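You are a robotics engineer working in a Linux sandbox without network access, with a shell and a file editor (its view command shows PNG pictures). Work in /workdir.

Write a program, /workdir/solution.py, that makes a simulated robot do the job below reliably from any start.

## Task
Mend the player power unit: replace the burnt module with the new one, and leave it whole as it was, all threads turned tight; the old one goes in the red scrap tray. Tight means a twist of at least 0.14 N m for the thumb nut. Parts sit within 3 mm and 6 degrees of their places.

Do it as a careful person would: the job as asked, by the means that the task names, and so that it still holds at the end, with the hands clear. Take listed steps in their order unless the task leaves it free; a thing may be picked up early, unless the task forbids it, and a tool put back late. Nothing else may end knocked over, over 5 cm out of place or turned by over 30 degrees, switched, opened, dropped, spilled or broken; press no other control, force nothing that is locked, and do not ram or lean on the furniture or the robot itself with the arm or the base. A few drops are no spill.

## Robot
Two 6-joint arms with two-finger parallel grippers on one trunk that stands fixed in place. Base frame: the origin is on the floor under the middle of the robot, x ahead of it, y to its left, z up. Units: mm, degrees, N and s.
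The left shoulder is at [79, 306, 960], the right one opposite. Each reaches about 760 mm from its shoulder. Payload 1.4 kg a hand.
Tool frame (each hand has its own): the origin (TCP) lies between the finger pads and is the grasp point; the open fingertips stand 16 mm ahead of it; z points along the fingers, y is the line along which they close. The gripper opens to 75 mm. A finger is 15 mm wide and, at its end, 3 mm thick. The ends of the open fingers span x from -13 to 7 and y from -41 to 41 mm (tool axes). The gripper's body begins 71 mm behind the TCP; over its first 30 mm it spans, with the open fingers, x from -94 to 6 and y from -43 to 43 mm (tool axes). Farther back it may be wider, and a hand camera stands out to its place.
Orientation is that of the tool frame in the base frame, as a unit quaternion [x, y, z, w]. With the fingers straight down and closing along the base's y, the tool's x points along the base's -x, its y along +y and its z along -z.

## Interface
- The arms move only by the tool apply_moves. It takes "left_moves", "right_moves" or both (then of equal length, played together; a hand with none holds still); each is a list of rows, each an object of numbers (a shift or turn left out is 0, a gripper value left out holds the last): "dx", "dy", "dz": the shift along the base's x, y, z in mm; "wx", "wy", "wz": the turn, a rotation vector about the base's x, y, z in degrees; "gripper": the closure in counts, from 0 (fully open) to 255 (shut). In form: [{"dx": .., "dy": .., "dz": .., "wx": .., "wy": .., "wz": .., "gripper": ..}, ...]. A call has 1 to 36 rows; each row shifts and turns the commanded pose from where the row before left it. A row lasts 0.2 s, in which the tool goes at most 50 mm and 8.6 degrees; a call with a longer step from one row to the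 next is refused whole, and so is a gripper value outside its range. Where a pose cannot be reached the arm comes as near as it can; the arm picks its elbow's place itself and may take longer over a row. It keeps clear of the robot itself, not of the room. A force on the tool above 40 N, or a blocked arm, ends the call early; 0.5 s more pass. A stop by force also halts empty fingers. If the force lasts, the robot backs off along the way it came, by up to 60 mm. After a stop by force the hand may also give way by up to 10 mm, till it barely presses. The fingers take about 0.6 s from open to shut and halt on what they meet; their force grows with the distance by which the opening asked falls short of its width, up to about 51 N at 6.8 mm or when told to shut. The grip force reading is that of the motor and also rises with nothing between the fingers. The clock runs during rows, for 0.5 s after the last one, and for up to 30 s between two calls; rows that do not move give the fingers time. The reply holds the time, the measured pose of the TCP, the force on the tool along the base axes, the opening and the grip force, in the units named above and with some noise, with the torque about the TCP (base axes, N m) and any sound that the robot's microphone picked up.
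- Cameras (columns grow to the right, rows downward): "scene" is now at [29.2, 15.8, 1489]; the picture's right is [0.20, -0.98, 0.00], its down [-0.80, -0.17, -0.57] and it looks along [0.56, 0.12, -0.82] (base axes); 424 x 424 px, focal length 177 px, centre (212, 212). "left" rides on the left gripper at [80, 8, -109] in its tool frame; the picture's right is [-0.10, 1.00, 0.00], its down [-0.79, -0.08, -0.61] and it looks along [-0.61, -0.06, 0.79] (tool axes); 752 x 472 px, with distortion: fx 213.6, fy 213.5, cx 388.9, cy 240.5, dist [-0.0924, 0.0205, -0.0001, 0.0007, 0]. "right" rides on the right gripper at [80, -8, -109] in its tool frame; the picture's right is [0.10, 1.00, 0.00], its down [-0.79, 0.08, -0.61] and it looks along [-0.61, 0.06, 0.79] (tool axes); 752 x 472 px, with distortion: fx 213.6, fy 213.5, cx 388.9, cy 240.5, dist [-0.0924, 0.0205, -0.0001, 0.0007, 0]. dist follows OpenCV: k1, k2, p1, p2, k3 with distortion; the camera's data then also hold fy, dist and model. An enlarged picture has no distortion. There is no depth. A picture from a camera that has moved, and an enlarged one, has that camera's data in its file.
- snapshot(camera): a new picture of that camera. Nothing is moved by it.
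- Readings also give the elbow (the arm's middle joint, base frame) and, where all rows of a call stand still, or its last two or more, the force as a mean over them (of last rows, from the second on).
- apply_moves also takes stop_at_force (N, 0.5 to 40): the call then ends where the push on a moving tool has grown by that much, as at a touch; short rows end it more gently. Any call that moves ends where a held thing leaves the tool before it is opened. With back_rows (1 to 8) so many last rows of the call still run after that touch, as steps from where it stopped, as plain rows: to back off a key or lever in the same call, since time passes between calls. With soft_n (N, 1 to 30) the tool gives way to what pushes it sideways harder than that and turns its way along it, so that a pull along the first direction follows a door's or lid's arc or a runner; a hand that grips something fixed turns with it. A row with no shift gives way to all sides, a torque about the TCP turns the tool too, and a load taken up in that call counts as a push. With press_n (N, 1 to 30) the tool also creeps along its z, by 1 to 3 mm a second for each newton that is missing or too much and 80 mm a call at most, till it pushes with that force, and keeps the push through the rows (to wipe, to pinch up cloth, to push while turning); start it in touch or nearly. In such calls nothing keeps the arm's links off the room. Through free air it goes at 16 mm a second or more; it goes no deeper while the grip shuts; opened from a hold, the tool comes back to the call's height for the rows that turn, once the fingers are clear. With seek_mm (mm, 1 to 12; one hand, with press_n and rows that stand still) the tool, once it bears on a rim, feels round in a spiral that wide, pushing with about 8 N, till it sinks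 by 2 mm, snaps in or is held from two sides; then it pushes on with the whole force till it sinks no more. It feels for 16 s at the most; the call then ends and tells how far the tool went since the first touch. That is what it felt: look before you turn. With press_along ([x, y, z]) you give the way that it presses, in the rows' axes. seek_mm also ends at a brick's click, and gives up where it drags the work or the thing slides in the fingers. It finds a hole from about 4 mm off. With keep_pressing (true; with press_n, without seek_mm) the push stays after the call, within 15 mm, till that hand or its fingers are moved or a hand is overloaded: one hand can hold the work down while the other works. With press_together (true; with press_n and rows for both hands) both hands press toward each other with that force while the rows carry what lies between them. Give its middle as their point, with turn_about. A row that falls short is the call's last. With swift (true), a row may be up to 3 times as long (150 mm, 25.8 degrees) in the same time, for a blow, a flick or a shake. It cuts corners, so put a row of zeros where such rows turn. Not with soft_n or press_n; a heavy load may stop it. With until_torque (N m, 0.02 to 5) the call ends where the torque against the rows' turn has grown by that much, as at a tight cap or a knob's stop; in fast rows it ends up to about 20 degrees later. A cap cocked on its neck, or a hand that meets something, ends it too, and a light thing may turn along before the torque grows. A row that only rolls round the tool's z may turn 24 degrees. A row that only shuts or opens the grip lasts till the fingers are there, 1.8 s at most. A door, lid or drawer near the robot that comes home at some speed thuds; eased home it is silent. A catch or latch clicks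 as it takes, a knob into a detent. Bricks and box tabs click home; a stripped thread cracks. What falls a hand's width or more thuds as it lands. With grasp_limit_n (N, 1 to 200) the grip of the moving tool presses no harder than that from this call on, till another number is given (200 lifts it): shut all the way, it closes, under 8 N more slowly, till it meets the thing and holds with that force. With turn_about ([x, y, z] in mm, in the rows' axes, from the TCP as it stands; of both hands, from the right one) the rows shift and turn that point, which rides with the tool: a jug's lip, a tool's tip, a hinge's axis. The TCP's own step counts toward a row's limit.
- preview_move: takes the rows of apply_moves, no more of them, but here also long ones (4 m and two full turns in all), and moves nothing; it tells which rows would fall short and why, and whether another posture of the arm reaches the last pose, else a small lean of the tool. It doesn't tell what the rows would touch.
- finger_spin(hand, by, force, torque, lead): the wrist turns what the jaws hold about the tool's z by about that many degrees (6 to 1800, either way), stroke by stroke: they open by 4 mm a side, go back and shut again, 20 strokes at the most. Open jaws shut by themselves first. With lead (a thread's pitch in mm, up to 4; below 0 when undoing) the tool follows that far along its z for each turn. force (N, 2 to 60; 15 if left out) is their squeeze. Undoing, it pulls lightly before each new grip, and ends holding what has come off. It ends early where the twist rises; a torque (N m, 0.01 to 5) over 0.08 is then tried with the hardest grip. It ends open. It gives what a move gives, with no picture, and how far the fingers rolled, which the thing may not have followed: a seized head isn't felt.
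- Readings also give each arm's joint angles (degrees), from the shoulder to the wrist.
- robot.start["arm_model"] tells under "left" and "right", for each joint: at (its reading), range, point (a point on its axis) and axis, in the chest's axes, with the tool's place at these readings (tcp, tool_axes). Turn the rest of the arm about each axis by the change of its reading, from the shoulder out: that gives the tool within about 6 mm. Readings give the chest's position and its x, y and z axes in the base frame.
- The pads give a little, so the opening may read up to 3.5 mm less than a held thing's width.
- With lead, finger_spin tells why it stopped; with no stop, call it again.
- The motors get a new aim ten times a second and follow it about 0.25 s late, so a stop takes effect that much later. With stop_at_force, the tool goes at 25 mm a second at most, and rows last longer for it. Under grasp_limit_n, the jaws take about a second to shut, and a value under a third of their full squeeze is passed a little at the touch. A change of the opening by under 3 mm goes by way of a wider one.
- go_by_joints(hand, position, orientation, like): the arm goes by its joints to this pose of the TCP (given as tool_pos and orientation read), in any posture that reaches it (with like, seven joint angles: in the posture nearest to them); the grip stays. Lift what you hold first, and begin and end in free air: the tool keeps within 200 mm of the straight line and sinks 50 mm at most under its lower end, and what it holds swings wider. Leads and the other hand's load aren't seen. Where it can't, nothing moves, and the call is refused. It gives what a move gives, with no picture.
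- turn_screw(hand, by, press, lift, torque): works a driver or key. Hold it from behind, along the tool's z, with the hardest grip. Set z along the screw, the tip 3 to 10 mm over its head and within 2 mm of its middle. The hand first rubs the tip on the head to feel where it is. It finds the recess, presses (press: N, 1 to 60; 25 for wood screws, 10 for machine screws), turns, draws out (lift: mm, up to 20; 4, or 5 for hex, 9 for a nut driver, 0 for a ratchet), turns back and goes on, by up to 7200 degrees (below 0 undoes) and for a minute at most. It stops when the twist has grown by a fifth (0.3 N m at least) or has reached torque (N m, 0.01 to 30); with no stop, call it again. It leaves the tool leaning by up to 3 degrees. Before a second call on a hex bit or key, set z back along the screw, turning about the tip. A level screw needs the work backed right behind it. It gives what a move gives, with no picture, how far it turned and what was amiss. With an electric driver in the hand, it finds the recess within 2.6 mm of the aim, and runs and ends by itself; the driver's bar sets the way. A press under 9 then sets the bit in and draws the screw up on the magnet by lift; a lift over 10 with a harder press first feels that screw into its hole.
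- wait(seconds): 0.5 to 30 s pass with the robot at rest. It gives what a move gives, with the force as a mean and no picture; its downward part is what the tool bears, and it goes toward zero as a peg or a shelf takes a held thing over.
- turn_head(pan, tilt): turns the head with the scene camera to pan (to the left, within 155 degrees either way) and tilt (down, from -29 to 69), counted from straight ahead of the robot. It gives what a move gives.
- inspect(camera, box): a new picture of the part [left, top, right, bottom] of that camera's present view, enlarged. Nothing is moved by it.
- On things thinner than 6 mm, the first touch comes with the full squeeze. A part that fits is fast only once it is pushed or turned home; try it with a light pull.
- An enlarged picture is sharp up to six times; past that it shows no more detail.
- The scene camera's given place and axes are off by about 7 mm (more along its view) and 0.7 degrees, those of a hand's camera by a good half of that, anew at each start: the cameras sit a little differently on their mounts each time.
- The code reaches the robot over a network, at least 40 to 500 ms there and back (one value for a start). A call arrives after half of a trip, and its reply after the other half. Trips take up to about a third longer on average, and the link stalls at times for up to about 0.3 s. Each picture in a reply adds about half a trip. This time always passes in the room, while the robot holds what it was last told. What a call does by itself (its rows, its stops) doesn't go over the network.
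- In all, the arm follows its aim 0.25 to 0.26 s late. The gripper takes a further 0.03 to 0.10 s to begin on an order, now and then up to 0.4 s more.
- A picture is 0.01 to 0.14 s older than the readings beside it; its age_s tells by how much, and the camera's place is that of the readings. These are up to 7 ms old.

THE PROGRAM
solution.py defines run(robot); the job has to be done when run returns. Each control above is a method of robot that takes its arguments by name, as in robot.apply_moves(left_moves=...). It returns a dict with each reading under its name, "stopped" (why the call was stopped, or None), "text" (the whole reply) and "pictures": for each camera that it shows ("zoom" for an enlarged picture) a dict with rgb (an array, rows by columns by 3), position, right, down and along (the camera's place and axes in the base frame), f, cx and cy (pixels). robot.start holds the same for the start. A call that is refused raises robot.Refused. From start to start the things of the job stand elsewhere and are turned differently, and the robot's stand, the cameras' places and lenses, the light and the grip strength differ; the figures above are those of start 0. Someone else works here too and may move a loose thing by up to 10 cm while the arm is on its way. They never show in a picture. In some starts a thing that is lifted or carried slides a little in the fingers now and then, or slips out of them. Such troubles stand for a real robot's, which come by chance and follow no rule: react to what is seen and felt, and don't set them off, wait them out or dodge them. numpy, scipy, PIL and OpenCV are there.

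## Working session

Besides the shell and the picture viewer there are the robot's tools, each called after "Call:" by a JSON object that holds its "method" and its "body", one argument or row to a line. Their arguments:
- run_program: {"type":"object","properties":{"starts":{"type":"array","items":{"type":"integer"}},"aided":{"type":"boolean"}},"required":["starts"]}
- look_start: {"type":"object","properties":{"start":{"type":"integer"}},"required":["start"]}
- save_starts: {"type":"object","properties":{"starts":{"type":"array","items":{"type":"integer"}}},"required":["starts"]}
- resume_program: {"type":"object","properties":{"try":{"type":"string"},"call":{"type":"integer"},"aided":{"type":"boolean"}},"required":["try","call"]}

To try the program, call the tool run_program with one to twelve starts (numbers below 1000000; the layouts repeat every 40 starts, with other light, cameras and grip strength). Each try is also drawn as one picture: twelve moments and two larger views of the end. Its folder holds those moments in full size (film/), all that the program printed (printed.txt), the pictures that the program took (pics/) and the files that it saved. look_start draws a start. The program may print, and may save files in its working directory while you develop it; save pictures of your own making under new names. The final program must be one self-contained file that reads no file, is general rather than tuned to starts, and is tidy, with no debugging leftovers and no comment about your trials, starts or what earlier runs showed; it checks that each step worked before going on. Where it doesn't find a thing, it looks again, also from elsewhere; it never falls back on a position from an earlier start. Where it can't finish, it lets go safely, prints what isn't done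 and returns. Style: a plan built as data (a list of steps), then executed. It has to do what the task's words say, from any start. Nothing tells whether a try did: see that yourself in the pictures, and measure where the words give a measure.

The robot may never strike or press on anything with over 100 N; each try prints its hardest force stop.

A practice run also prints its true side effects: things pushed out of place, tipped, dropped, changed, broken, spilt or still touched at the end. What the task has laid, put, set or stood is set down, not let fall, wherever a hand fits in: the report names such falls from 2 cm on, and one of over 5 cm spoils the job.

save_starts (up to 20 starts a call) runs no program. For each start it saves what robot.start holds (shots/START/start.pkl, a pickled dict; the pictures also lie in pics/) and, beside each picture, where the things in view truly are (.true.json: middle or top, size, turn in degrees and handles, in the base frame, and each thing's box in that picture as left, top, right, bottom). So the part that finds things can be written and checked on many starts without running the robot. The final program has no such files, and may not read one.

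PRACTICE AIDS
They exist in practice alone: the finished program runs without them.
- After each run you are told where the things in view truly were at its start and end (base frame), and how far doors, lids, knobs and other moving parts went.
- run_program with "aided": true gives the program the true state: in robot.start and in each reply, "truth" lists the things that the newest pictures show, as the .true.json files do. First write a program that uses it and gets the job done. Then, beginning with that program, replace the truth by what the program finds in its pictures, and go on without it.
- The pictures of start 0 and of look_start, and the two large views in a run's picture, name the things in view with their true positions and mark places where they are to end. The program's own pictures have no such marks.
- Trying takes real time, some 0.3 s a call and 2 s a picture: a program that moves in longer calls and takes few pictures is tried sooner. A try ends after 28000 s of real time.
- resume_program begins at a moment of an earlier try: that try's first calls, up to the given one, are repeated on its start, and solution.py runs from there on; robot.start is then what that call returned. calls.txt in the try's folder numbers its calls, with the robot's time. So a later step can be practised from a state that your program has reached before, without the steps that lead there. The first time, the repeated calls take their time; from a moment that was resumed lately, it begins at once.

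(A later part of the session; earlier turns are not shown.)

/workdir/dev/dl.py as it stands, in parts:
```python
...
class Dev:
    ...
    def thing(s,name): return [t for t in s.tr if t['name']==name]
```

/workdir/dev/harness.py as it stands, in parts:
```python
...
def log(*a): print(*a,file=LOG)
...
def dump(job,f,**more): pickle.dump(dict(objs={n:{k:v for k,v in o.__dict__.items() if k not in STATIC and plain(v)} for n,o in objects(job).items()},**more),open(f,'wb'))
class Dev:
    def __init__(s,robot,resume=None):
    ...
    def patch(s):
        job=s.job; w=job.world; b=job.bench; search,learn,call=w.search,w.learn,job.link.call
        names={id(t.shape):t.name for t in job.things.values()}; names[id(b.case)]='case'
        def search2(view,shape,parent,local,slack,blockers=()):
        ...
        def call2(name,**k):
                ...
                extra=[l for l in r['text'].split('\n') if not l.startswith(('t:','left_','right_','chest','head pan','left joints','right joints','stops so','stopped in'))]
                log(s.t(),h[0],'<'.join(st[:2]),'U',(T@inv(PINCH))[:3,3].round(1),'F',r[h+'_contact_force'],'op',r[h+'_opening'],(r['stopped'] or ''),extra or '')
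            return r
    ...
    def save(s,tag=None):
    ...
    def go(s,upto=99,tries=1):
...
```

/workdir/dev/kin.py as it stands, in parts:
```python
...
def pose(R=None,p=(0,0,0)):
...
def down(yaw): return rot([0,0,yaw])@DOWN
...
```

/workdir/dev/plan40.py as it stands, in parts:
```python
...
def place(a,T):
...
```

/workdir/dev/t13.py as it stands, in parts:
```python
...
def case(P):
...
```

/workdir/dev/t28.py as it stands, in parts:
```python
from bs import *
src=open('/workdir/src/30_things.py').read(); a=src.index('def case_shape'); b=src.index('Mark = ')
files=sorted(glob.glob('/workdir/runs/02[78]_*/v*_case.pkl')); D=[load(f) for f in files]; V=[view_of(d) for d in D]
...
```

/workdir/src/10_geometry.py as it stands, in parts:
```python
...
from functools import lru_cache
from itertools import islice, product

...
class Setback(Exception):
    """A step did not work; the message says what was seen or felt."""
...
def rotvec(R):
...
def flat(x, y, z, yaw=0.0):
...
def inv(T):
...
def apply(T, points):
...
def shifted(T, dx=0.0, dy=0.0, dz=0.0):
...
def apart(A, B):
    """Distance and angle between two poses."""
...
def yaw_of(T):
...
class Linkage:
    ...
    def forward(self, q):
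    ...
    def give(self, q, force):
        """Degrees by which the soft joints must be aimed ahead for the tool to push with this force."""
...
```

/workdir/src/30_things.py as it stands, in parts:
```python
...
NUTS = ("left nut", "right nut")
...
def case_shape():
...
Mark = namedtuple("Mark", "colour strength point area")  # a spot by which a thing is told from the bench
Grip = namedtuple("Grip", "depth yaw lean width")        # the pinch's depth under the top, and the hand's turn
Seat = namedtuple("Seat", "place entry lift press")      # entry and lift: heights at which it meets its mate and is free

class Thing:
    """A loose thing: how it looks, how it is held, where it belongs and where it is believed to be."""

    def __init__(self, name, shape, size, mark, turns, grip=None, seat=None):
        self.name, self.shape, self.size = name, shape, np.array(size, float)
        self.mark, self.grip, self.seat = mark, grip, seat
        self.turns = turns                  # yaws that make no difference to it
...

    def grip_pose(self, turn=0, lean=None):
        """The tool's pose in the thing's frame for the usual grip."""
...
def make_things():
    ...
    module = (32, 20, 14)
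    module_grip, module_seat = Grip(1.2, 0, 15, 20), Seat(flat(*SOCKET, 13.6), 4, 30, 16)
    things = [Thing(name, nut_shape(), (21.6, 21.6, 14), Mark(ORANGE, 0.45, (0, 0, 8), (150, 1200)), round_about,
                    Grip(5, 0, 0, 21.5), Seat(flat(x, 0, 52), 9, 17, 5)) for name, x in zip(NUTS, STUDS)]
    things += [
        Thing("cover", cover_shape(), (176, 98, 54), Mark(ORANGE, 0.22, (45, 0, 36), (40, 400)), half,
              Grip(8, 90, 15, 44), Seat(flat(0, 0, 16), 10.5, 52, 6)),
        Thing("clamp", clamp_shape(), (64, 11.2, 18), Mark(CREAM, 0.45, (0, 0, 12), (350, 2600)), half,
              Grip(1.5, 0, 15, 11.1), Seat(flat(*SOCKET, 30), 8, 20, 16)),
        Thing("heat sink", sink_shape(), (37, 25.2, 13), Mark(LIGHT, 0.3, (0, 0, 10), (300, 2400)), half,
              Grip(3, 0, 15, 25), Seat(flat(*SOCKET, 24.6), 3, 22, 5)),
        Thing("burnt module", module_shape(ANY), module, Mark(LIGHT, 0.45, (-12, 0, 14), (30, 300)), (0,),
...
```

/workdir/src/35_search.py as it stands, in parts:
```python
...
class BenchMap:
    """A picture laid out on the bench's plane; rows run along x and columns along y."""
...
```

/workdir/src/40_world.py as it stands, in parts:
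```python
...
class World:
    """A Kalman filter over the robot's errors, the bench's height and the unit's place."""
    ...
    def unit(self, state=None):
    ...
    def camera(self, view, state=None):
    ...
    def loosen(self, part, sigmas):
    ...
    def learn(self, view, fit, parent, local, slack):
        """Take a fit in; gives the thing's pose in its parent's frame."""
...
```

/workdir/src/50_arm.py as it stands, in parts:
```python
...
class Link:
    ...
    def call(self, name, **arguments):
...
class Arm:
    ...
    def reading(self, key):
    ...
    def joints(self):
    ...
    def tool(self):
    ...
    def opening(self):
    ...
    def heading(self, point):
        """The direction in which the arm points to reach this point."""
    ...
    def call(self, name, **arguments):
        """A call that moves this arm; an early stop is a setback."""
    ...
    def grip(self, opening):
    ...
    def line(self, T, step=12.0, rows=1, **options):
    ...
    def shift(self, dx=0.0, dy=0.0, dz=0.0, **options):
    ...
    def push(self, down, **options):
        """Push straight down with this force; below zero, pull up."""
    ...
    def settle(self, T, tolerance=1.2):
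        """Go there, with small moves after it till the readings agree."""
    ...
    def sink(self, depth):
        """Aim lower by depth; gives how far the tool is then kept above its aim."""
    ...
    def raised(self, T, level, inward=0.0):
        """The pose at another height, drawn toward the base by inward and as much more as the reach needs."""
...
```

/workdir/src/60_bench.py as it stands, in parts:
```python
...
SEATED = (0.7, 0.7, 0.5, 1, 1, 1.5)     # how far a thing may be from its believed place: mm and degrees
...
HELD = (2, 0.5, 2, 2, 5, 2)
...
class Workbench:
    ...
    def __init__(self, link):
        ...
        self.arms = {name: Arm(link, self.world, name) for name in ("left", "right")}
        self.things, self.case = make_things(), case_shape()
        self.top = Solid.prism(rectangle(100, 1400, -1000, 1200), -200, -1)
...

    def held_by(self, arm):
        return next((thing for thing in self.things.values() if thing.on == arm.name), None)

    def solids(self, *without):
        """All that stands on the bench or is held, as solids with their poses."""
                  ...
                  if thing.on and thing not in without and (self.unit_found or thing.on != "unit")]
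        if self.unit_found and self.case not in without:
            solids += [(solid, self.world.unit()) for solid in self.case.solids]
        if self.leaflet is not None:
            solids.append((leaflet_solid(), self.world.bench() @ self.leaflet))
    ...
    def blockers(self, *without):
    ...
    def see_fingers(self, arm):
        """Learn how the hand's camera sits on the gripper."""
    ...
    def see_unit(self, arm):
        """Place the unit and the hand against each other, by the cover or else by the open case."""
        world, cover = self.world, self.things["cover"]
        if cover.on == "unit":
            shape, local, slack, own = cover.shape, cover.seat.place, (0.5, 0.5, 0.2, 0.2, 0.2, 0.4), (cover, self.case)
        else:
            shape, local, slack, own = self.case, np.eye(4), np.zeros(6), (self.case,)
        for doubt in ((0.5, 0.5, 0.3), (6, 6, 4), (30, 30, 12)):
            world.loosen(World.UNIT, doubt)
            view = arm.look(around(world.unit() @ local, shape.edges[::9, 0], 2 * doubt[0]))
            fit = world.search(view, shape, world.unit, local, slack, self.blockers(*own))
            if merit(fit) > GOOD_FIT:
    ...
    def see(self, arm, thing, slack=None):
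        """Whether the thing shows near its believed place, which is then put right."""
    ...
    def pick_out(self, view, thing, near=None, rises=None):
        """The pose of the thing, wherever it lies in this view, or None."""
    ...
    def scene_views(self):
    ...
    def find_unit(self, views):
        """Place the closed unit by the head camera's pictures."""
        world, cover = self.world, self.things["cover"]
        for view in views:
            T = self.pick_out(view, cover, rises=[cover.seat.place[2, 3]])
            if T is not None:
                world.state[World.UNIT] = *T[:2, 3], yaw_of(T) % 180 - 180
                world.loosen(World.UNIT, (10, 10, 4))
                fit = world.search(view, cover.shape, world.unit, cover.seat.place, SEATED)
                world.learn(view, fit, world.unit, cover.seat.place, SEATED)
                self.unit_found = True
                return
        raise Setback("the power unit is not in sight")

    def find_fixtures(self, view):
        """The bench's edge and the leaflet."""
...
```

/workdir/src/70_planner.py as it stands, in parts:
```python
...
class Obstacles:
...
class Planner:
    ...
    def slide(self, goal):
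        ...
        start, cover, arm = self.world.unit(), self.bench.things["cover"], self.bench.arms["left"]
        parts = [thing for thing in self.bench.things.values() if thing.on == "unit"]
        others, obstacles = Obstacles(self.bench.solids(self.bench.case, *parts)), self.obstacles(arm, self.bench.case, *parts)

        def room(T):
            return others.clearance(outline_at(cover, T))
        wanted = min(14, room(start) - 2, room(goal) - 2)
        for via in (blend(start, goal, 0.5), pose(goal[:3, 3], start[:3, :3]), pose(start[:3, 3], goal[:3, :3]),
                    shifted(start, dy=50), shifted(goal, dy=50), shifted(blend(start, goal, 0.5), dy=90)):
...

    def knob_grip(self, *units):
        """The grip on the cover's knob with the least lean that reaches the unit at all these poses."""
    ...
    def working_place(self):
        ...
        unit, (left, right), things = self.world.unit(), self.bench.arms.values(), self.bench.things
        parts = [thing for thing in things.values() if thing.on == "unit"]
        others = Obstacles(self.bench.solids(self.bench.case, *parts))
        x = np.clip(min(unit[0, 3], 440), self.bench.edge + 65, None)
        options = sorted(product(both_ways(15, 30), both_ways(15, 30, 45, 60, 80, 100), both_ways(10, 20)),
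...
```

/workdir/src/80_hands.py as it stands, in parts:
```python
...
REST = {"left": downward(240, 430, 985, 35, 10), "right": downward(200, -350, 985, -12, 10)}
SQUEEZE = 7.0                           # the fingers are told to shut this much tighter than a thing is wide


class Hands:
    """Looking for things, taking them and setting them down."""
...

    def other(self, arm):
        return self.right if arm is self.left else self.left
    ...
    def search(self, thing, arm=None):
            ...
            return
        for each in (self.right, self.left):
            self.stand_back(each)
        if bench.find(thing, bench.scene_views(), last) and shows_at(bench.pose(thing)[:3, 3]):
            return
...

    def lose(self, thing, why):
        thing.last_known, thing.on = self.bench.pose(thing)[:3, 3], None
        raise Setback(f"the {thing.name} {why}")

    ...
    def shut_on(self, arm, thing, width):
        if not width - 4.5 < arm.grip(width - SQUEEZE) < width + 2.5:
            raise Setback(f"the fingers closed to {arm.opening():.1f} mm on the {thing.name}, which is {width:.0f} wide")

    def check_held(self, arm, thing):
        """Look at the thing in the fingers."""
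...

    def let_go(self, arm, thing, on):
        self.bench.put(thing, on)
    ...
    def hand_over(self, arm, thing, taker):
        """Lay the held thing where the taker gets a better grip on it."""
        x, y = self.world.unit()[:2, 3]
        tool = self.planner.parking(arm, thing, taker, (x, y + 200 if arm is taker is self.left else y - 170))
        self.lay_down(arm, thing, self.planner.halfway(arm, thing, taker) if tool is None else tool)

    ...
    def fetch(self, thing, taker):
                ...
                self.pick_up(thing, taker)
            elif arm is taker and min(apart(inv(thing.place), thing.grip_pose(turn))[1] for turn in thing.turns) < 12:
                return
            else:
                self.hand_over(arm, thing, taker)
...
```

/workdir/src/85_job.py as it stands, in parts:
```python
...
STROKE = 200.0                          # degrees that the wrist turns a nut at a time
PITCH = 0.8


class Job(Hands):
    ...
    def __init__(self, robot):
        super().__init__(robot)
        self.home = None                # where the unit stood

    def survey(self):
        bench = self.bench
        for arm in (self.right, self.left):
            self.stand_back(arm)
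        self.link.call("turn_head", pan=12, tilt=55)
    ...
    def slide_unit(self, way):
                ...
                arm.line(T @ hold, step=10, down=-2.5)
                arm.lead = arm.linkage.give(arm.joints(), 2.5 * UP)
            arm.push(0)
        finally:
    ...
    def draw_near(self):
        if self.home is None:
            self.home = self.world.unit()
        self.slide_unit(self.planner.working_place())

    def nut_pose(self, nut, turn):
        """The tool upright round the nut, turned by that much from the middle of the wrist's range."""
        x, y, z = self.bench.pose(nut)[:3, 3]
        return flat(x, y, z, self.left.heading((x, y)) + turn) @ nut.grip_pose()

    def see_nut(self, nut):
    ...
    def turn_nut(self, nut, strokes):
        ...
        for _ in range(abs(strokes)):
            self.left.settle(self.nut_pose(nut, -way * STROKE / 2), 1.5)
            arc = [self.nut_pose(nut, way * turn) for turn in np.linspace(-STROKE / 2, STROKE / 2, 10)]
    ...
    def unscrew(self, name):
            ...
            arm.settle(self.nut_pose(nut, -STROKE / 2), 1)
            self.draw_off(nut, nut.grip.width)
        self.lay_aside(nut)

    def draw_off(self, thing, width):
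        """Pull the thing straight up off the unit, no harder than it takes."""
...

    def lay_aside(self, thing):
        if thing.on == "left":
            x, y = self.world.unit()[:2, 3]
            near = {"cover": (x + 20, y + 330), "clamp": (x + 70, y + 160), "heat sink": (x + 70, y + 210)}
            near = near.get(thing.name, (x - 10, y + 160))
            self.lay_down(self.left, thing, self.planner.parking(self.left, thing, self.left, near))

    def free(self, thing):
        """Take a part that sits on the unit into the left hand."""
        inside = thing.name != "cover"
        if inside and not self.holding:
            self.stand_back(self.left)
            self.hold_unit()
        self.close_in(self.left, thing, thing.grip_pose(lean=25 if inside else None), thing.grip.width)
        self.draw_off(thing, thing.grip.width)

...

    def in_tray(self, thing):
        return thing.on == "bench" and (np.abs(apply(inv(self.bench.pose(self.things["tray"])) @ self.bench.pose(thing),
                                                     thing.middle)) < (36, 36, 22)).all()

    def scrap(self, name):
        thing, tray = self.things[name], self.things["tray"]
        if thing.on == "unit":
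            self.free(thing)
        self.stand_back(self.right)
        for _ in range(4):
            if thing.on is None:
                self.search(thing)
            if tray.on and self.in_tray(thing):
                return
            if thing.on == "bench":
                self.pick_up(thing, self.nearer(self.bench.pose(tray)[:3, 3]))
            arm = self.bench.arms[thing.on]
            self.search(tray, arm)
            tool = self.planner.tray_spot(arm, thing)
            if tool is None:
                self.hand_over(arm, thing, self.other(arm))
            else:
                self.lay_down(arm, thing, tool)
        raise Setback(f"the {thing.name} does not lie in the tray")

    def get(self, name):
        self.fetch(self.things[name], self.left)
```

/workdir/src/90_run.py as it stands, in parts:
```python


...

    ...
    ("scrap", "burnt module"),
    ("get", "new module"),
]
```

```bash
cd /workdir; python3 - <<'E'
def sub(f,*pairs):
    s=open(f).read()
    for a,b in pairs:
        assert s.count(a)==1,(f,a,s.count(a)); s=s.replace(a,b)
    open(f,'w').write(s)
sub('src/30_things.py',
('''Seat = namedtuple("Seat", "place entry lift press")      # entry and lift: heights at which it meets its mate and is free''',
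'''Seat = namedtuple("Seat", "place entry lift snaps")      # entry and lift: heights at which it meets its mate and is free'''),
("turns, grip=None, seat=None):","turns, grip=None, seat=None, weight=0.0):"),
("self.mark, self.grip, self.seat = mark, grip, seat","self.mark, self.grip, self.seat, self.weight = mark, grip, seat, weight"),
("4, 30, 16)","4, 30, True)"),("9, 17, 5))","9, 17, False))"),("10.5, 52, 6))","10.5, 52, False), weight=2.2)"),("8, 20, 16))","8, 20, True))"),("3, 22, 5))","3, 22, False))"))
sub('src/85_job.py',
("\n                arm.lead = arm.linkage.give(arm.joints(), 2.5 * UP)",""),
("self.draw_off(nut, nut.grip.width)","self.draw_off(nut)"),
("self.draw_off(thing, thing.grip.width)","self.draw_off(thing)"))
s=open('src/85_job.py').read()
a=s.index("    def draw_off("); b=s.index("    def lay_aside(")
s=s[:a]+'''    def draw_off(self, thing):
        """Pull the thing straight up off the unit, no harder than it takes."""
        arm = self.left
        self.shut_on(arm, thing, thing.grip.width)
        held, start = inv(arm.tool()) @ self.bench.pose(thing), arm.tool()

        def rise():
            return arm.tool()[2, 3] - start[2, 3]
        for pull in (3, 4.5, 6, 7.5, 9) if thing.seat.snaps else ():
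            arm.push(-pull)
            if rise() > 3:
                break
        for height in (11, thing.seat.lift + 4):
            arm.line(shifted(start, dz=height), step=6, down=-thing.weight)
            if rise() < height - 6:
                arm.line(start, step=6, down=0)
                raise Setback(f"the {thing.name} does not come off")
        thing.on, thing.place, thing.width, arm.lead = arm.name, held, thing.grip.width, np.zeros(6)
        self.world.loosen(World.UNIT, (1, 1, 1))
        self.check_held(arm, thing)

'''+s[b:]
a=s.index("    def get(")
s=s[:a]+'''    def over_seat(self, thing, height):
        """The tool's pose that brings the held thing that high over its seat."""
        seat = self.world.unit() @ thing.seat.place
        usual = self.nut_pose(seat, STROKE / 2) if thing.name in NUTS else seat @ thing.grip_pose()
        poses = [seat @ flat(0, 0, height, turn) @ inv(thing.place) for turn in thing.turns]
        return min(poses, key=lambda T: apart(T, usual)[1])

    def off_seat(self, thing):
        """How far the thing is from its seat, along the unit's axes."""
        return (inv(self.world.unit()) @ self.bench.pose(thing))[:3, 3] - thing.seat.place[:3, 3]

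    def offer(self, thing):
        """Bring the held thing just over its mate, looking at both on the way down."""
        arm, bench, seat = self.left, self.bench, thing.seat
        self.travel(arm, self.over_seat(thing, seat.lift + 12))
        bench.see_unit(arm)
        self.check_held(arm, thing)
        arm.settle(self.over_seat(thing, seat.entry + 9), 1.5)
        bench.see_unit(arm)
        bench.see(arm, thing)
        arm.settle(self.over_seat(thing, seat.entry + 2), 0.7)
'''
s=s.replace('''    def nut_pose(self, nut, turn):
        """The tool upright round the nut, turned by that much from the middle of the wrist's range."""
        x, y, z = self.bench.pose(nut)[:3, 3]
        return flat(x, y, z, self.left.heading((x, y)) + turn) @ nut.grip_pose()
''','''    def nut_pose(self, T, turn):
        """The tool upright round a nut at this pose, turned by that much from the middle of the wrist's range."""
        return flat(*T[:3, 3], self.left.heading(T[:3, 3]) + turn) @ self.things[NUTS[0]].grip_pose()
''').replace("self.nut_pose(nut, ","self.nut_pose(self.bench.pose(nut), ")
open('src/85_job.py','w').write(s)
s=open('src/90_run.py').read()
s=s.replace('''    ("get", "new module"),\n''','')
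open('src/90_run.py','w').write(s)
s=open('dev/harness.py').read()
s=s.replace("'op',r[h+'_opening'],","'op',r[h+'_opening'],('lead %.1f'%(arm.linkage.forward(arm.joints()+arm.lead)-arm.linkage.forward(arm.joints()))[2,3] if arm.lead.any() else ''),")
open('dev/harness.py','w').write(s)
E
cat > solution.py <<'E'
import sys; sys.path.insert(0,'/workdir/dev')
from harness import *
def run(robot):
    d=Dev(robot,'/workdir/runs/027_start0/state7.pkl'); j=d.job; L,R=j.left,j.right; w=j.world
    j.stand_back(R)
    if not d.go(): return
    t=j.things['new module']
    try:
        j.fetch(t,L); j.stand_back(R); d.save('_got'); log('===== got',d.t())
        j.offer(t); d.save('_offered'); log('===== offered',d.t(),j.off_seat(t))
        for k in range(2): log(L.sink(4),j.off_seat(t))
        for f in (2,3,4,6,8,10,13):
            L.push(f); log(f,j.off_seat(t))
        L.push(0.5); j.let_go(L,t,'unit'); j.bench.see_unit(L); log(j.bench.see(L,t,(2,2,2,2,2,3)),j.off_seat(t),rotvec(t.place)); d.save('_in'); log('===== in',d.t())
    except Exception: log(traceback.format_exc()); d.save('_fail')
E
```

```text
(no output)
```

Call:
{"method": "resume_program", "body": {
  "try": "runs/027_start0",
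  "call": 223,
  "aided": true
}}

```text
start 0: the program ran to its end; ended at 507 s after 51 calls; force stops 0; side effects: none; picture: runs/029_start0/film.png
truly, at the start (base frame, mm): power unit case middle [528.0, 250.0, 780.0], turned -125.0 degrees; vented cover middle [528.0, 250.0, 793.0], turned -125.0 degrees; new module middle [508.0, -144.0, 757.0], turned 54.0 degrees; thumb nut middle [572.0, 314.0, 809.0], turned -125.0 degrees; thumb nut middle [484.0, 185.0, 809.0], turned -125.0 degrees; red scrap tray top [507.0, 42.0, 754.0], turned 117.0 degrees; scrap tray middle [507.0, 42.0, 760.0], turned 117.0 degrees; parts pad middle [615.0, -105.0, 754.0], turned -90.0 degrees
truly, at the end (base frame, mm): power unit case middle [465.0, 238.0, 780.0], turned -93.0 degrees; heat sink middle [562.0, 369.0, 756.0], turned 8.0 degrees; vented cover middle [489.0, 569.0, 777.0], turned -99.0 degrees; new module middle [504.0, -46.0, 757.0], turned 55.0 degrees; heat sink clamp middle [525.0, 404.0, 759.0], turned 12.0 degrees; thumb nut middle [457.0, 390.0, 757.0], turned 68.0 degrees; thumb nut middle [457.0, 442.0, 757.0], turned 92.0 degrees; burnt module middle [511.0, 37.0, 761.0], turned -30.0 degrees; red scrap tray top [509.0, 41.0, 754.0], turned 117.0 degrees; parts pad middle [615.0, -105.0, 754.0], turned -90.0 degrees; scrap tray middle [509.0, 41.0, 760.0], turned 117.0 degrees; soldering iron middle [767.0, -205.0, 789.0], turned 0.0 degrees; solder reel middle [736.0, -278.0, 761.0], turned 0.0 degrees; iron stand middle [779.0, -205.0, 779.0], turned -90.0 degrees; power unit leaflet middle [539.0, -425.0, 883.0], turned -90.0 degrees; iron cord middle [740.0, -372.0, 755.0]
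truly, parts that move: tweezers leg turns from 0 (shut) to 4 (open) degrees: -0 at the start, -0 to -0 on the way, -0 at the end; narrow ribbon cable turns from -12 (shut) to 80 (open) degrees: 2 at the start, 2 to 2 on the way, 2 at the end
reached step 8 482.2 #266
```

```bash
cd /workdir; cut -c1-190 runs/029_start0/log.txt
```

```text
403.9 #224 r push<stand_back U [33.6  6.7 35.3] F [-0.4, -0.1, 0.2] op 0.0   
405.7 #225 r shift<stand_back U [35.5  5.  79.5] F [0.1, 0.2, -1.0] op 0.0   
411.2 #226 r travel<stand_back U [ 592.7 -232.9  229.4] F [-0.8, -0.7, 0.3] op 0.0   
===== 7 ('scrap', 'burnt module') 411.2 #226
415.1 #227 l travel<stand_back U [-188.2 -240.2  226.5] F [0.7, -0.1, 0.9] op 38.8   
420.2 #228 r travel<hold_unit U [ 64.8 -20.7 129.3] F [-0.1, -0.4, 0.8] op 40.1   
420.2 #229 v001_fingers r sc 0.95 n 114 d [-0.2  0.   0.2] [-0.   0.1  0. ] 0.1s
420.2 #230 v002_case r sc 0.95 n 364 d [ 3.7  0.2 -4.1] [-0.3 -0.5 -0.7] 1.0s
424.9 #231 r travel<hold_unit U [35.6  8.4 70.2] F [0.4, 0.3, 0.6] op 0.0   
424.9 #232 v003_case r sc 0.87 n 301 d [-3.3 -0.4  3.7] [0.1 0.2 0.2] 0.8s
427.7 #233 r settle<hold_unit U [31.7  4.1 35.1] F [-1.4, -1.3, 0.9] op 0.0   
428.7 #234 r settle<hold_unit U [32.4  4.3 35.8] F [0.7, 0.6, -0.6] op 0.0   
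430.4 #235 r sink<hold_unit U [28.4  7.  34.7] F [0.1, -0.4, 1.0] op 0.0   
431.8 #236 r push<hold_unit U [28.   6.7 34.6] F [0.5, 0.9, 1.4] op 0.0 lead -22.3  
433.2 #237 r push<hold_unit U [28.3  6.4 33. ] F [-0.2, 0.1, 4.6] op 0.0 lead -54.5  
437.8 #238 l travel<close_in U [-19.3  -2.   58.6] F [0.2, -0.5, 1.2] op 33.8   
437.8 #239 v004_case l sc 0.97 n 263 d [ 0.1 -0.6  0.3] [-0.1 -0.1  0.2] 0.6s
440.5 #240 l settle<close_in U [-19.7  -8.9  38.9] F [-1.6, -0.4, 0.0] op 33.8   
441.5 #241 l settle<close_in U [-21.4  -6.1  38.4] F [-2.1, -1.4, 0.8] op 33.8   
441.5 #242 v005_case l sc 0.94 n 250 d [-1.6  0.4 -0.2] [-0.   0.1  0.2] 0.2s
443.6 #243 l settle<close_in U [-20.3  -6.2  27.6] F [0.1, 0.9, -0.1] op 33.8   
444.8 #244 l grip<shut_on U [-21.2  -5.4  27.4] F [-0.3, 0.3, 1.0] op 18.5   
446.3 #245 l push<draw_off U [-20.1  -6.1  27.5] F [-1.0, 0.3, -2.5] op 18.6 lead 7.4  
447.8 #246 l push<draw_off U [-20.   -5.9  27.8] F [1.5, -0.4, -3.1] op 18.6 lead 11.2  
449.2 #247 l push<draw_off U [-20.2  -5.8  27.9] F [0.0, -0.1, -5.5] op 18.6 lead 15.0  
450.6 #248 l push<draw_off U [-19.3  -0.5  37.3] F [1.2, 0.7, -0.3] op 18.5 lead 19.2  ['heard: pop']
451.6 #249 l draw_off<free U [-21.6  -4.1  39.7] F [0.5, 0.5, -0.3] op 18.6   
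453.2 #250 l draw_off<free U [-20.8  -8.6  59. ] F [-1.0, 0.0, -1.3] op 18.6   
453.2 #251 v006_burntmodule l sc 0.97 n 72 d [-1.   0.2  0.2] [-0.3  0.  -0.7] 0.1s
455.5 #252 r push<stand_back U [27.7  6.6 35.8] F [0.1, 1.8, 0.2] op 0.0   
457.3 #253 r shift<stand_back U [26.9  7.5 85.1] F [1.0, 0.4, -0.2] op 0.0   
463.4 #254 r travel<stand_back U [ 596.1 -234.8  226.8] F [-0.3, 0.4, -0.6] op 0.0   
467.3 #255 l travel<look_from_above U [197.6  42.8 100.9] F [-2.0, 1.3, -0.6] op 18.5   
467.3 #256 v007_find_tray l (array([512.,  29., 757.]), 'yaw 116 tilt 0') 0.8s
467.3 #257 v008_find_tray l (array([513.,  28., 757.]), 'yaw 116 tilt 0') 0.8s
467.3 #258 v009_tray l sc 0.88 n 106 d [-1.   1.1 -2.1] [ 0.2  1.1 -0.6] 2.0s
474.7 #259 l travel<set_down U [198.7  56.7  35.9] F [1.6, 0.4, -0.1] op 18.5   
474.7 #260 v010_burntmodule l sc 0.97 n 73 d [-0.3  0.1 -0.3] [-0.1  0.1 -0.1] 0.1s
476.8 #261 l set_down<lay_down U [199.5  53.6  21.7] F [0.3, 1.0, 0.7] op 18.5   
478.0 #262 l sink<set_down U [201.4  57.1  21. ] F [0.4, -0.7, 1.1] op 18.5   
479.4 #263 l push<set_down U [201.4  57.4  21.2] F [-0.8, 0.9, 1.6] op 18.5 lead -2.2  
480.6 #264 l grip<let_go U [201.3  57.5  21.1] F [-0.2, -0.2, 0.9] op 33.8 lead -2.4  
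482.2 #265 l shift<let_go U [200.5  57.3  54.4] F [-1.0, 1.4, -0.1] op 33.8   
482.2 #266 v011_burntmodule l sc 0.96 n 107 d [ 0.4 -0.1  0.9] [ 0.1 -0.5  0.6] 0.8s
===== end 8 482.2 #266
488.7 #267 l travel<stand_back U [-185.1 -240.4  228. ] F [0.7, -0.7, -0.2] op 33.8   
492.8 #268 r travel<look_from_above U [378.6  57.  101.4] F [-1.9, -0.6, 0.3] op 49.3   
492.8 #269 v012_find_newmodule r (array([ 510., -151.,  754.]), 'yaw 54 tilt 0') 1.0s
492.8 #270 v013_find_newmodule r (array([ 510., -152.,  754.]), 'yaw 54 tilt 0') 1.1s
492.8 #271 v014_newmodule r sc 1.00 n 108 d [-0.2 -0.2  0.1] [-0.2  0.3  0. ] 1.6s
502.1 #272 r travel<stand_back U [ 595.8 -232.   227.2] F [0.1, 0.8, 0.1] op 49.3   
506.9 #273 r travel<close_in U [380.7  64.6  45.2] F [-2.2, -0.9, 0.3] op 34.7   
506.9 #274 v015_newmodule r sc 0.00 n 109 d [0. 0. 0.] [ 0.  0. -0.] 1.2s
Traceback (most recent call last):
  File "solution.py", line 9, in run
    j.fetch(t,L); j.stand_back(R); d.save('_got'); log('===== got',d.t())
    ~~~~~~~^^^^^
  File "/workdir/src/80_hands.py", line 158, in fetch
    self.pick_up(thing, taker)
    ~~~~~~~~~~~~^^^^^^^^^^^^^^
  File "/workdir/src/80_hands.py", line 151, in pick_up
    self.pick(thing, grasp)
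    ~~~~~~~~~^^^^^^^^^^^^^^
  File "/workdir/src/80_hands.py", line 101, in pick
    self.close_in(arm, thing, grip, width)
    ~~~~~~~~~~~~~^^^^^^^^^^^^^^^^^^^^^^^^^
  File "/workdir/src/80_hands.py", line 85, in close_in
    self.lose(thing, "does not show where it lay")
    ~~~~~~~~~^^^^^^^^^^^^^^^^^^^^^^^^^^^^^^^^^^^^^
  File "/workdir/src/80_hands.py", line 71, in lose
    raise Setback(f"the {thing.name} {why}")
core.Setback: the new module does not show where it lay
```

```bash
cd /workdir; python3 - <<'E'
def sub(f,*pairs):
    s=open(f).read()
    for a,b in pairs:
        assert s.count(a)==1,(f,a,s.count(a)); s=s.replace(a,b)
    open(f,'w').write(s)
sub('src/30_things.py',
('''    things += [
        Thing("cover"''','''    things += [
        Thing("case", case_shape(), (176, 93, 61), Mark(ORANGE, 0.4, (0, 0, 10), (1800, 14000)), (0,),
              seat=Seat(np.eye(4), 0, 0, False)),
        Thing("cover"'''))
sub('src/60_bench.py',
("self.things, self.case = make_things(), case_shape()","self.things = make_things()"),
('''        if self.unit_found and self.case not in without:
            solids += [(solid, self.world.unit()) for solid in self.case.solids]
''',''),
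('''    def solids(self, *without):''','''    def unit_parts(self):
        return [thing for thing in self.things.values() if thing.on == "unit"]

    def solids(self, *without):'''),
('''        world, cover = self.world, self.things["cover"]
        if cover.on == "unit":
            shape, local, slack, own = cover.shape, cover.seat.place, (0.5, 0.5, 0.2, 0.2, 0.2, 0.4), (cover, self.case)
        else:
            shape, local, slack, own = self.case, np.eye(4), np.zeros(6), (self.case,)
''','''        world, cover, case = self.world, self.things["cover"], self.things["case"]
        outer, slack = (cover, (0.5, 0.5, 0.2, 0.2, 0.2, 0.4)) if cover.on == "unit" else (case, np.zeros(6))
        shape, local = outer.shape, outer.seat.place
'''),
("self.blockers(*own))","self.blockers(outer, case))"),
('''        """Place the closed unit by the head camera's pictures."""
        world, cover = self.world, self.things["cover"]
        for view in views:
            T = self.pick_out(view, cover, rises=[cover.seat.place[2, 3]])
            if T is not None:
                world.state[World.UNIT] = *T[:2, 3], yaw_of(T) % 180 - 180
                world.loosen(World.UNIT, (10, 10, 4))
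                fit = world.search(view, cover.shape, world.unit, cover.seat.place, SEATED)
                world.learn(view, fit, world.unit, cover.seat.place, SEATED)
                self.unit_found = True
                return
''','''        """Place the unit by the head camera's pictures: by the cover, or roughly by the colour of the bare board."""
        world, cover = self.world, self.things["cover"]
        for view in views:
            if cover.on == "unit":
                T = self.pick_out(view, cover, rises=[cover.seat.place[2, 3]])
            else:
                spots = BenchMap(view, world.camera(view), world.bench()[2, 3] + 10).spots(self.things["case"].mark)
                T = flat(*min(spots, key=lambda spot: spot[0]), yaw_of(world.unit())) if spots else None
            if T is not None:
                world.state[World.UNIT] = *T[:2, 3], yaw_of(T) % 180 - 180
                world.loosen(World.UNIT, (10, 10, 4))
                if cover.on == "unit":
                    fit = world.search(view, cover.shape, world.unit, cover.seat.place, SEATED)
                    world.learn(view, fit, world.unit, cover.seat.place, SEATED)
                self.unit_found = True
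                return
'''))
sub('src/70_planner.py',
('''        parts = [thing for thing in self.bench.things.values() if thing.on == "unit"]
        others, obstacles = Obstacles(self.bench.solids(self.bench.case, *parts)), self.obstacles(arm, self.bench.case, *parts)
''','''        parts = self.bench.unit_parts()
        others, obstacles = Obstacles(self.bench.solids(*parts)), self.obstacles(arm, *parts)
'''),
('''        parts = [thing for thing in things.values() if thing.on == "unit"]
        others = Obstacles(self.bench.solids(self.bench.case, *parts))
''','''        others = Obstacles(self.bench.solids(*self.bench.unit_parts()))
'''),
('''        wanted = min(14, room(start) - 2, room(goal) - 2)
''','''        wanted = min(14, room(start) - 2, max(room(goal) - 2, 0))
'''),
('''    def knob_grip(self''','''    def way_home(self, home):
        """A way for the unit to where it stood, or as near to it as there is room."""
        offsets = sorted(product(both_ways(12, 24), repeat=2), key=norm)
        way = next(filter(None, (self.slide(shifted(home, *offset)) for offset in offsets)), None)
        if way is None:
            raise Setback("there is no clear way back for the power unit")
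        return way

    def knob_grip(self'''))
s=open('src/80_hands.py').read()
a=s.index("    def check_held("); b=s.index("    def let_go(")
s=s[:a]+'''    def in_hand(self, arm, thing):
        """Whether the thing shows in the fingers; a setback if they have closed on nothing."""
        if arm.opening() < thing.width - GIVE:
            self.lose(thing, "has slipped out of the fingers")
        return self.bench.see(arm, thing) or self.bench.see(arm, thing, np.multiply(HELD, 3))

    def pick(self, thing, grasp):
        arm, grip, width, held = grasp
        self.close_in(arm, thing, grip, width)
        self.shut_on(arm, thing, width)
        thing.on, thing.place, thing.width = arm.name, held, width
        arm.shift(dz=16 + 3 * thing.weight)
        self.in_hand(arm, thing)

    def set_down(self, arm, thing, tool):
        """Lower the held thing till it is borne, and let go."""
        self.travel(arm, shifted(tool, dz=18))
        before = thing.place
        if self.in_hand(arm, thing):
            if np.greater(apart(before, thing.place), (6, 10)).any():
                raise Setback(f"the {thing.name} has moved in the fingers")
            arm.line(shifted(tool @ before @ inv(thing.place), dz=5))
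        if not any(arm.sink(7) > 3 for _ in range(6)):
            raise Setback(f"nothing bears the {thing.name}")
        arm.push(0.5)
        self.let_go(arm, thing, "bench")

'''+s[b:]
open('src/80_hands.py','w').write(s)
sub('src/80_hands.py',
('''SQUEEZE = 7.0                           # the fingers are told to shut this much tighter than a thing is wide
''','''SQUEEZE = 7.0                           # the fingers are told to shut this much tighter than a thing is wide
GIVE = 4.5                              # on a thing, they do not read more than this under its width
ASIDE = {"cover": (20, 330), "clamp": (70, 160), "heat sink": (70, 210)}    # where parts wait, from the unit
'''),
("if not width - 4.5 < arm.grip","if not width - GIVE < arm.grip"),
('''        x, y = self.world.unit()[:2, 3]
        tool = self.planner.parking(arm, thing, taker, (x, y + 200 if arm is taker is self.left else y - 170))
''','''        offset = ASIDE.get(thing.name, (-10, 160)) if arm is taker is self.left else (0, -170)
        tool = self.planner.parking(arm, thing, taker, self.world.unit()[:2, 3] + offset)
'''),
('''            elif arm is taker and min(apart(inv(thing.place), thing.grip_pose(turn))[1] for turn in thing.turns) < 12:
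                return
''','''            elif arm is taker and self.in_hand(arm, thing) and any(
                    np.less(apart(thing.grip_pose(turn) @ thing.place, np.eye(4)), (7, 17)).all() for turn in thing.turns):
                return
'''),
('''    def lose(self, thing, why):
        thing.last_known, thing.on = self.bench.pose(thing)[:3, 3], None
        raise''','''    def lose(self, thing, why):
        self.bench.forget(thing)
        raise'''))
sub('src/60_bench.py',('''    def held_by(self''','''    def forget(self, thing):
        thing.last_known, thing.on = self.pose(thing)[:3, 3], None

    def held_by(self'''))
s=open('src/80_hands.py').read()
s+='''
    def withdraw(self, arm):
        """Ease off, let go of all that is not carried, and come up into free air."""
        thing = self.bench.held_by(arm)
        if thing and arm.opening() < thing.width - GIVE:
            self.bench.forget(thing)
        if arm.lead.any():
            arm.push(0)
        if arm is self.right:
            self.holding = False
        if arm.reading("gripper_force") > 5 and arm.opening() > 3 and not self.bench.held_by(arm):
            arm.grip(min(arm.opening() + Planner.SPARE, 75))
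        T = arm.tool()
        if T[2, 3] < self.world.bench()[2, 3] + 100:
            arm.line(arm.raised(T, T[2, 3] + 35))
'''
open('src/80_hands.py','w').write(s)
s=open('src/85_job.py').read()
s=s.replace("        self.check_held(arm, thing)\n\n    def lay_aside","        self.in_hand(arm, thing)\n\n    def lay_aside")
s=s.replace("        self.check_held(arm, thing)\n","        if not self.in_hand(arm, thing):\n            raise Setback(f\"the {thing.name} does not show in the fingers\")\n")
a=s.index("    def lay_aside("); b=s.index("    def free(")
s=s[:a]+'''    def lay_aside(self, thing):
        """Leave the thing on the bench, clear of the unit."""
        for _ in range(4):
            if thing.on is None:
                self.search(thing)
            if thing.on == "bench":
                unit = Obstacles([(solid, self.bench.pose(part)) for part in self.bench.unit_parts() for solid in part.solids])
                if unit.clearance(outline_at(thing, self.bench.pose(thing))) > 7:
                    return
                self.pick_up(thing, self.left)
            self.hand_over(self.bench.arms[thing.on], thing, self.left)
        raise Setback(f"the {thing.name} does not lie clear of the unit")

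'''+s[b:]
a=s.index("    def in_tray("); b=s.index("    def over_seat(")
s=s[:a]+'''    def in_tray(self, thing):
        """Whether the thing lies in the tray, as a fresh look at the tray shows."""
        bench, tray = self.bench, self.things["tray"]
        if not (tray.on and bench.see(bench.arms[thing.seen_by], tray)):
            self.search(tray)
        return (np.abs(apply(inv(bench.pose(tray)) @ bench.pose(thing), thing.middle)) < (40, 36, 22)).all()

    def scrap(self, name):
        thing, tray = self.things[name], self.things["tray"]
        if thing.on == "unit":
            self.free(thing)
        self.stand_back(self.right)
        for _ in range(4):
            if thing.on is None or thing.on == "bench" and thing.seen_by == "scene":
                self.search(thing)
            if thing.on == "bench":
                if self.in_tray(thing):
                    return
                self.pick_up(thing, self.left)
            arm = self.bench.arms[thing.on]
            self.search(tray, arm)
            tool = self.planner.tray_spot(arm, thing)
            if tool is None:
                self.hand_over(arm, thing, self.other(arm))
                self.pick_up(thing, self.other(arm))
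                continue
            self.travel(arm, shifted(tool, dz=30))
            if not self.bench.see(arm, tray):
                self.lose(tray, "does not show where it stood")
            self.lay_down(arm, thing, tool)
        raise Setback(f"the {thing.name} does not lie in the tray")

'''+s[b:]
s=s.replace('''    def survey(self):
        bench = self.bench
        for arm in (self.right, self.left):
''','''    def recover(self):
        for arm in (self.left, self.right):
            self.withdraw(arm)
        if not self.bench.unit_found and self.home is not None:
            self.survey()

    def survey(self):
        bench = self.bench
        for arm in (self.right, self.left):
''')
open('src/85_job.py','w').write(s)
s=open('src/90_run.py').read()
s+='''ATTEMPTS = 6


def carry_out(job, step):
    """Whether the step was done, in one of several attempts."""
    for attempt in range(ATTEMPTS):
        try:
            if attempt:
                job.recover()
            getattr(job, step[0])(*step[1:])
            return True
        except Setback as setback:
            print(f"{' '.join(step)}: {setback}")
    return False
'''
open('src/90_run.py','w').write(s)
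s=open('dev/harness.py').read()
s=s.replace("; names[id(b.case)]='case'","")
s=s.replace("class Dev:","def both(*a): log('!!!!!',*a); print(*a)\ncore.print=both\nclass Dev:")
open('dev/harness.py','w').write(s)
E
grep -n "bench.case\|self.case\|check_held" src/*.py dev/plan40.py; sed -n 15,45p src/85_job.py
```

```text
    def recover(self):
        for arm in (self.left, self.right):
            self.withdraw(arm)
        if not self.bench.unit_found and self.home is not None:
            self.survey()

    def survey(self):
        bench = self.bench
        for arm in (self.right, self.left):
            self.stand_back(arm)
        self.link.call("turn_head", pan=12, tilt=55)
        views = bench.scene_views()
        bench.find_unit(views)
        bench.find_fixtures(views[-1])
        self.travel(self.left, self.planner.viewpoint(self.left, apply(self.world.unit(), (0, 0, 30))), 50)
        bench.see_fingers(self.left)
        bench.see_unit(self.left)
        bench.find_fixtures(views[-1])
        for name in ("tray", "pad", "new module"):
            bench.find(self.things[name], [views[1], views[0], views[2]])

    def slide_unit(self, way):
        """Slide the closed unit by the cover's knob, bearing part of its weight."""
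        arm, cover, world = self.left, self.things["cover"], self.world
        self.close_in(arm, cover, self.planner.knob_grip(world.unit(), way[-1]), cover.grip.width)
        self.shut_on(arm, cover, cover.grip.width)
        hold = inv(world.unit()) @ arm.tool()
        try:
            arm.push(-2.5)
            for T in way:
```

```bash
cd /workdir; python3 - <<'E'
s=open('src/85_job.py').read()
a=s.index("    def recover("); b=s.index("    def slide_unit(")
s=s[:a]+'''    def recover(self):
        for arm in (self.left, self.right):
            self.withdraw(arm)
        if not self.bench.unit_found:
            self.locate_unit()

    def locate_unit(self):
        """Find the unit with the head camera, from another angle each time, then look at it from close by."""
        bench, arm = self.bench, self.left
        pan, tilt = next(self.gazes)
        self.link.call("turn_head", pan=pan, tilt=tilt)
        views = self.overview()
        bench.find_unit(views)
        bench.find_fixtures(views[-1])
        empty = not bench.held_by(arm)
        self.travel(arm, self.planner.viewpoint(arm, apply(self.world.unit(), (0, 0, 30))), 50 if empty else None)
        if empty:
            bench.see_fingers(arm)
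        bench.see_unit(arm)
        return views

    def note_loose(self, views):
        """Note where the things stand that the unit and the hands have to keep clear of."""
        for thing in (self.things[name] for name in ("tray", "pad", "new module")):
            if thing.on in (None, "bench"):
                self.bench.find(thing, [views[1], views[0], views[2]])

    def survey(self):
        views = self.locate_unit()
        self.bench.find_fixtures(views[-1])
        self.note_loose(views)

'''+s[b:]
s=s.replace('''        self.home = None                # where the unit stood
''','''        self.home = None                # where the unit stood
        self.gazes = cycle(GAZES)
''').replace('''PITCH = 0.8
''','''PITCH = 0.8
GAZES = ((12, 55), (24, 49), (2, 60), (12, 44))         # pan and tilt of the head
''').replace('''        hold = inv(world.unit()) @ arm.tool()
''','''        hold = inv(world.unit()) @ arm.tool()
        if self.home is None:
            self.home = world.unit()
''').replace('''        if self.home is None:
            self.home = self.world.unit()
        self.slide_unit(self.planner.working_place())
''','''        self.slide_unit(self.planner.working_place())

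    def put_back(self):
        self.note_loose(self.overview())
        self.slide_unit(self.planner.way_home(self.home))
''')
open('src/85_job.py','w').write(s)
s=open('src/80_hands.py').read()
s=s.replace('''        for each in (self.right, self.left):
            self.stand_back(each)
        if bench.find(thing, bench.scene_views(), last)''','''        if bench.find(thing, self.overview(), last)''').replace('''    def other(self''','''    def overview(self):
        """The head camera's pictures, with both arms out of its way."""
        for arm in (self.right, self.left):
            self.stand_back(arm)
        return self.bench.scene_views()

    def other(self''')
open('src/80_hands.py','w').write(s)
s=open('src/10_geometry.py').read()
s=s.replace("import islice, product","import cycle, product")
open('src/10_geometry.py','w').write(s)
E
cat > solution.py <<'E'
import sys; sys.path.insert(0,'/workdir/dev')
from harness import *
def run(robot):
    d=Dev(robot,'/workdir/runs/029_start0/state_fail.pkl'); j=d.job; L,R=j.left,j.right; w=j.world
    t=j.things['new module']
    try:
        j.get=lambda: j.fetch(t,L)
        assert carry_out(j,('get',))
        j.stand_back(R); d.save('_got'); log('===== got',d.t())
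        j.offer(t); d.save('_offered'); log('===== offered',d.t(),j.off_seat(t))
        for k in range(2): log(L.sink(4),j.off_seat(t))
        for f in (2,3,4,6,8,10,13):
            L.push(f); log(f,j.off_seat(t))
        L.push(0.5); j.let_go(L,t,'unit'); j.bench.see_unit(L); log(j.bench.see(L,t,(2,2,2,2,2,3)),j.off_seat(t),rotvec(t.place)); d.save('_in'); log('===== in',d.t())
    except Exception: log(traceback.format_exc()); d.save('_fail')
E
tail -2 runs/029_start0/calls.txt
```

```text
273 506.9 s apply_moves
274 507.2 s inspect
```

Call:
{"method": "resume_program", "body": {
  "try": "runs/029_start0",
  "call": 274,
  "aided": true
}}

```text
start 0: the program ran to its end; ended at 605 s after 60 calls; force stops 0; side effects: none; picture: runs/030_start0/film.png
truly, at the start (base frame, mm): power unit case middle [528.0, 250.0, 780.0], turned -125.0 degrees; vented cover middle [528.0, 250.0, 793.0], turned -125.0 degrees; new module middle [508.0, -144.0, 757.0], turned 54.0 degrees; thumb nut middle [572.0, 314.0, 809.0], turned -125.0 degrees; thumb nut middle [484.0, 185.0, 809.0], turned -125.0 degrees; red scrap tray top [507.0, 42.0, 754.0], turned 117.0 degrees; scrap tray middle [507.0, 42.0, 760.0], turned 117.0 degrees; parts pad middle [615.0, -105.0, 754.0], turned -90.0 degrees
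truly, at the end (base frame, mm): power unit case middle [465.0, 238.0, 780.0], turned -93.0 degrees; heat sink middle [562.0, 369.0, 756.0], turned 8.0 degrees; vented cover middle [489.0, 569.0, 777.0], turned -99.0 degrees; new module middle [460.0, 258.0, 771.0], turned -93.0 degrees; heat sink clamp middle [525.0, 404.0, 759.0], turned 12.0 degrees; thumb nut middle [457.0, 390.0, 757.0], turned 68.0 degrees; thumb nut middle [457.0, 442.0, 757.0], turned 92.0 degrees; burnt module middle [510.0, 38.0, 761.0], turned -30.0 degrees; red scrap tray top [508.0, 41.0, 754.0], turned 117.0 degrees; scrap tray middle [508.0, 41.0, 760.0], turned 117.0 degrees; power unit leaflet middle [539.0, -425.0, 883.0], turned -90.0 degrees; player front panel middle [822.0, 122.0, 789.0], turned -5.0 degrees; parts pad middle [615.0, -105.0, 754.0], turned -90.0 degrees; steel rule middle [861.0, 228.0, 751.0], turned -172.0 degrees; large cross screwdriver middle [774.0, 76.0, 795.0], turned -178.0 degrees; tweezers leg middle [864.0, 359.0, 755.0], turned to -0.0 degrees (shut 0.0, open 4.0)
truly, parts that move: tweezers leg turns from 0 (shut) to 4 (open) degrees: -0 at the start, -0 to -0 on the way, -0 at the end; pump plunger slides from 0 (shut) to 36 (open) mm: -0 at the start, -0 to -0 on the way, -0 at the end
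```

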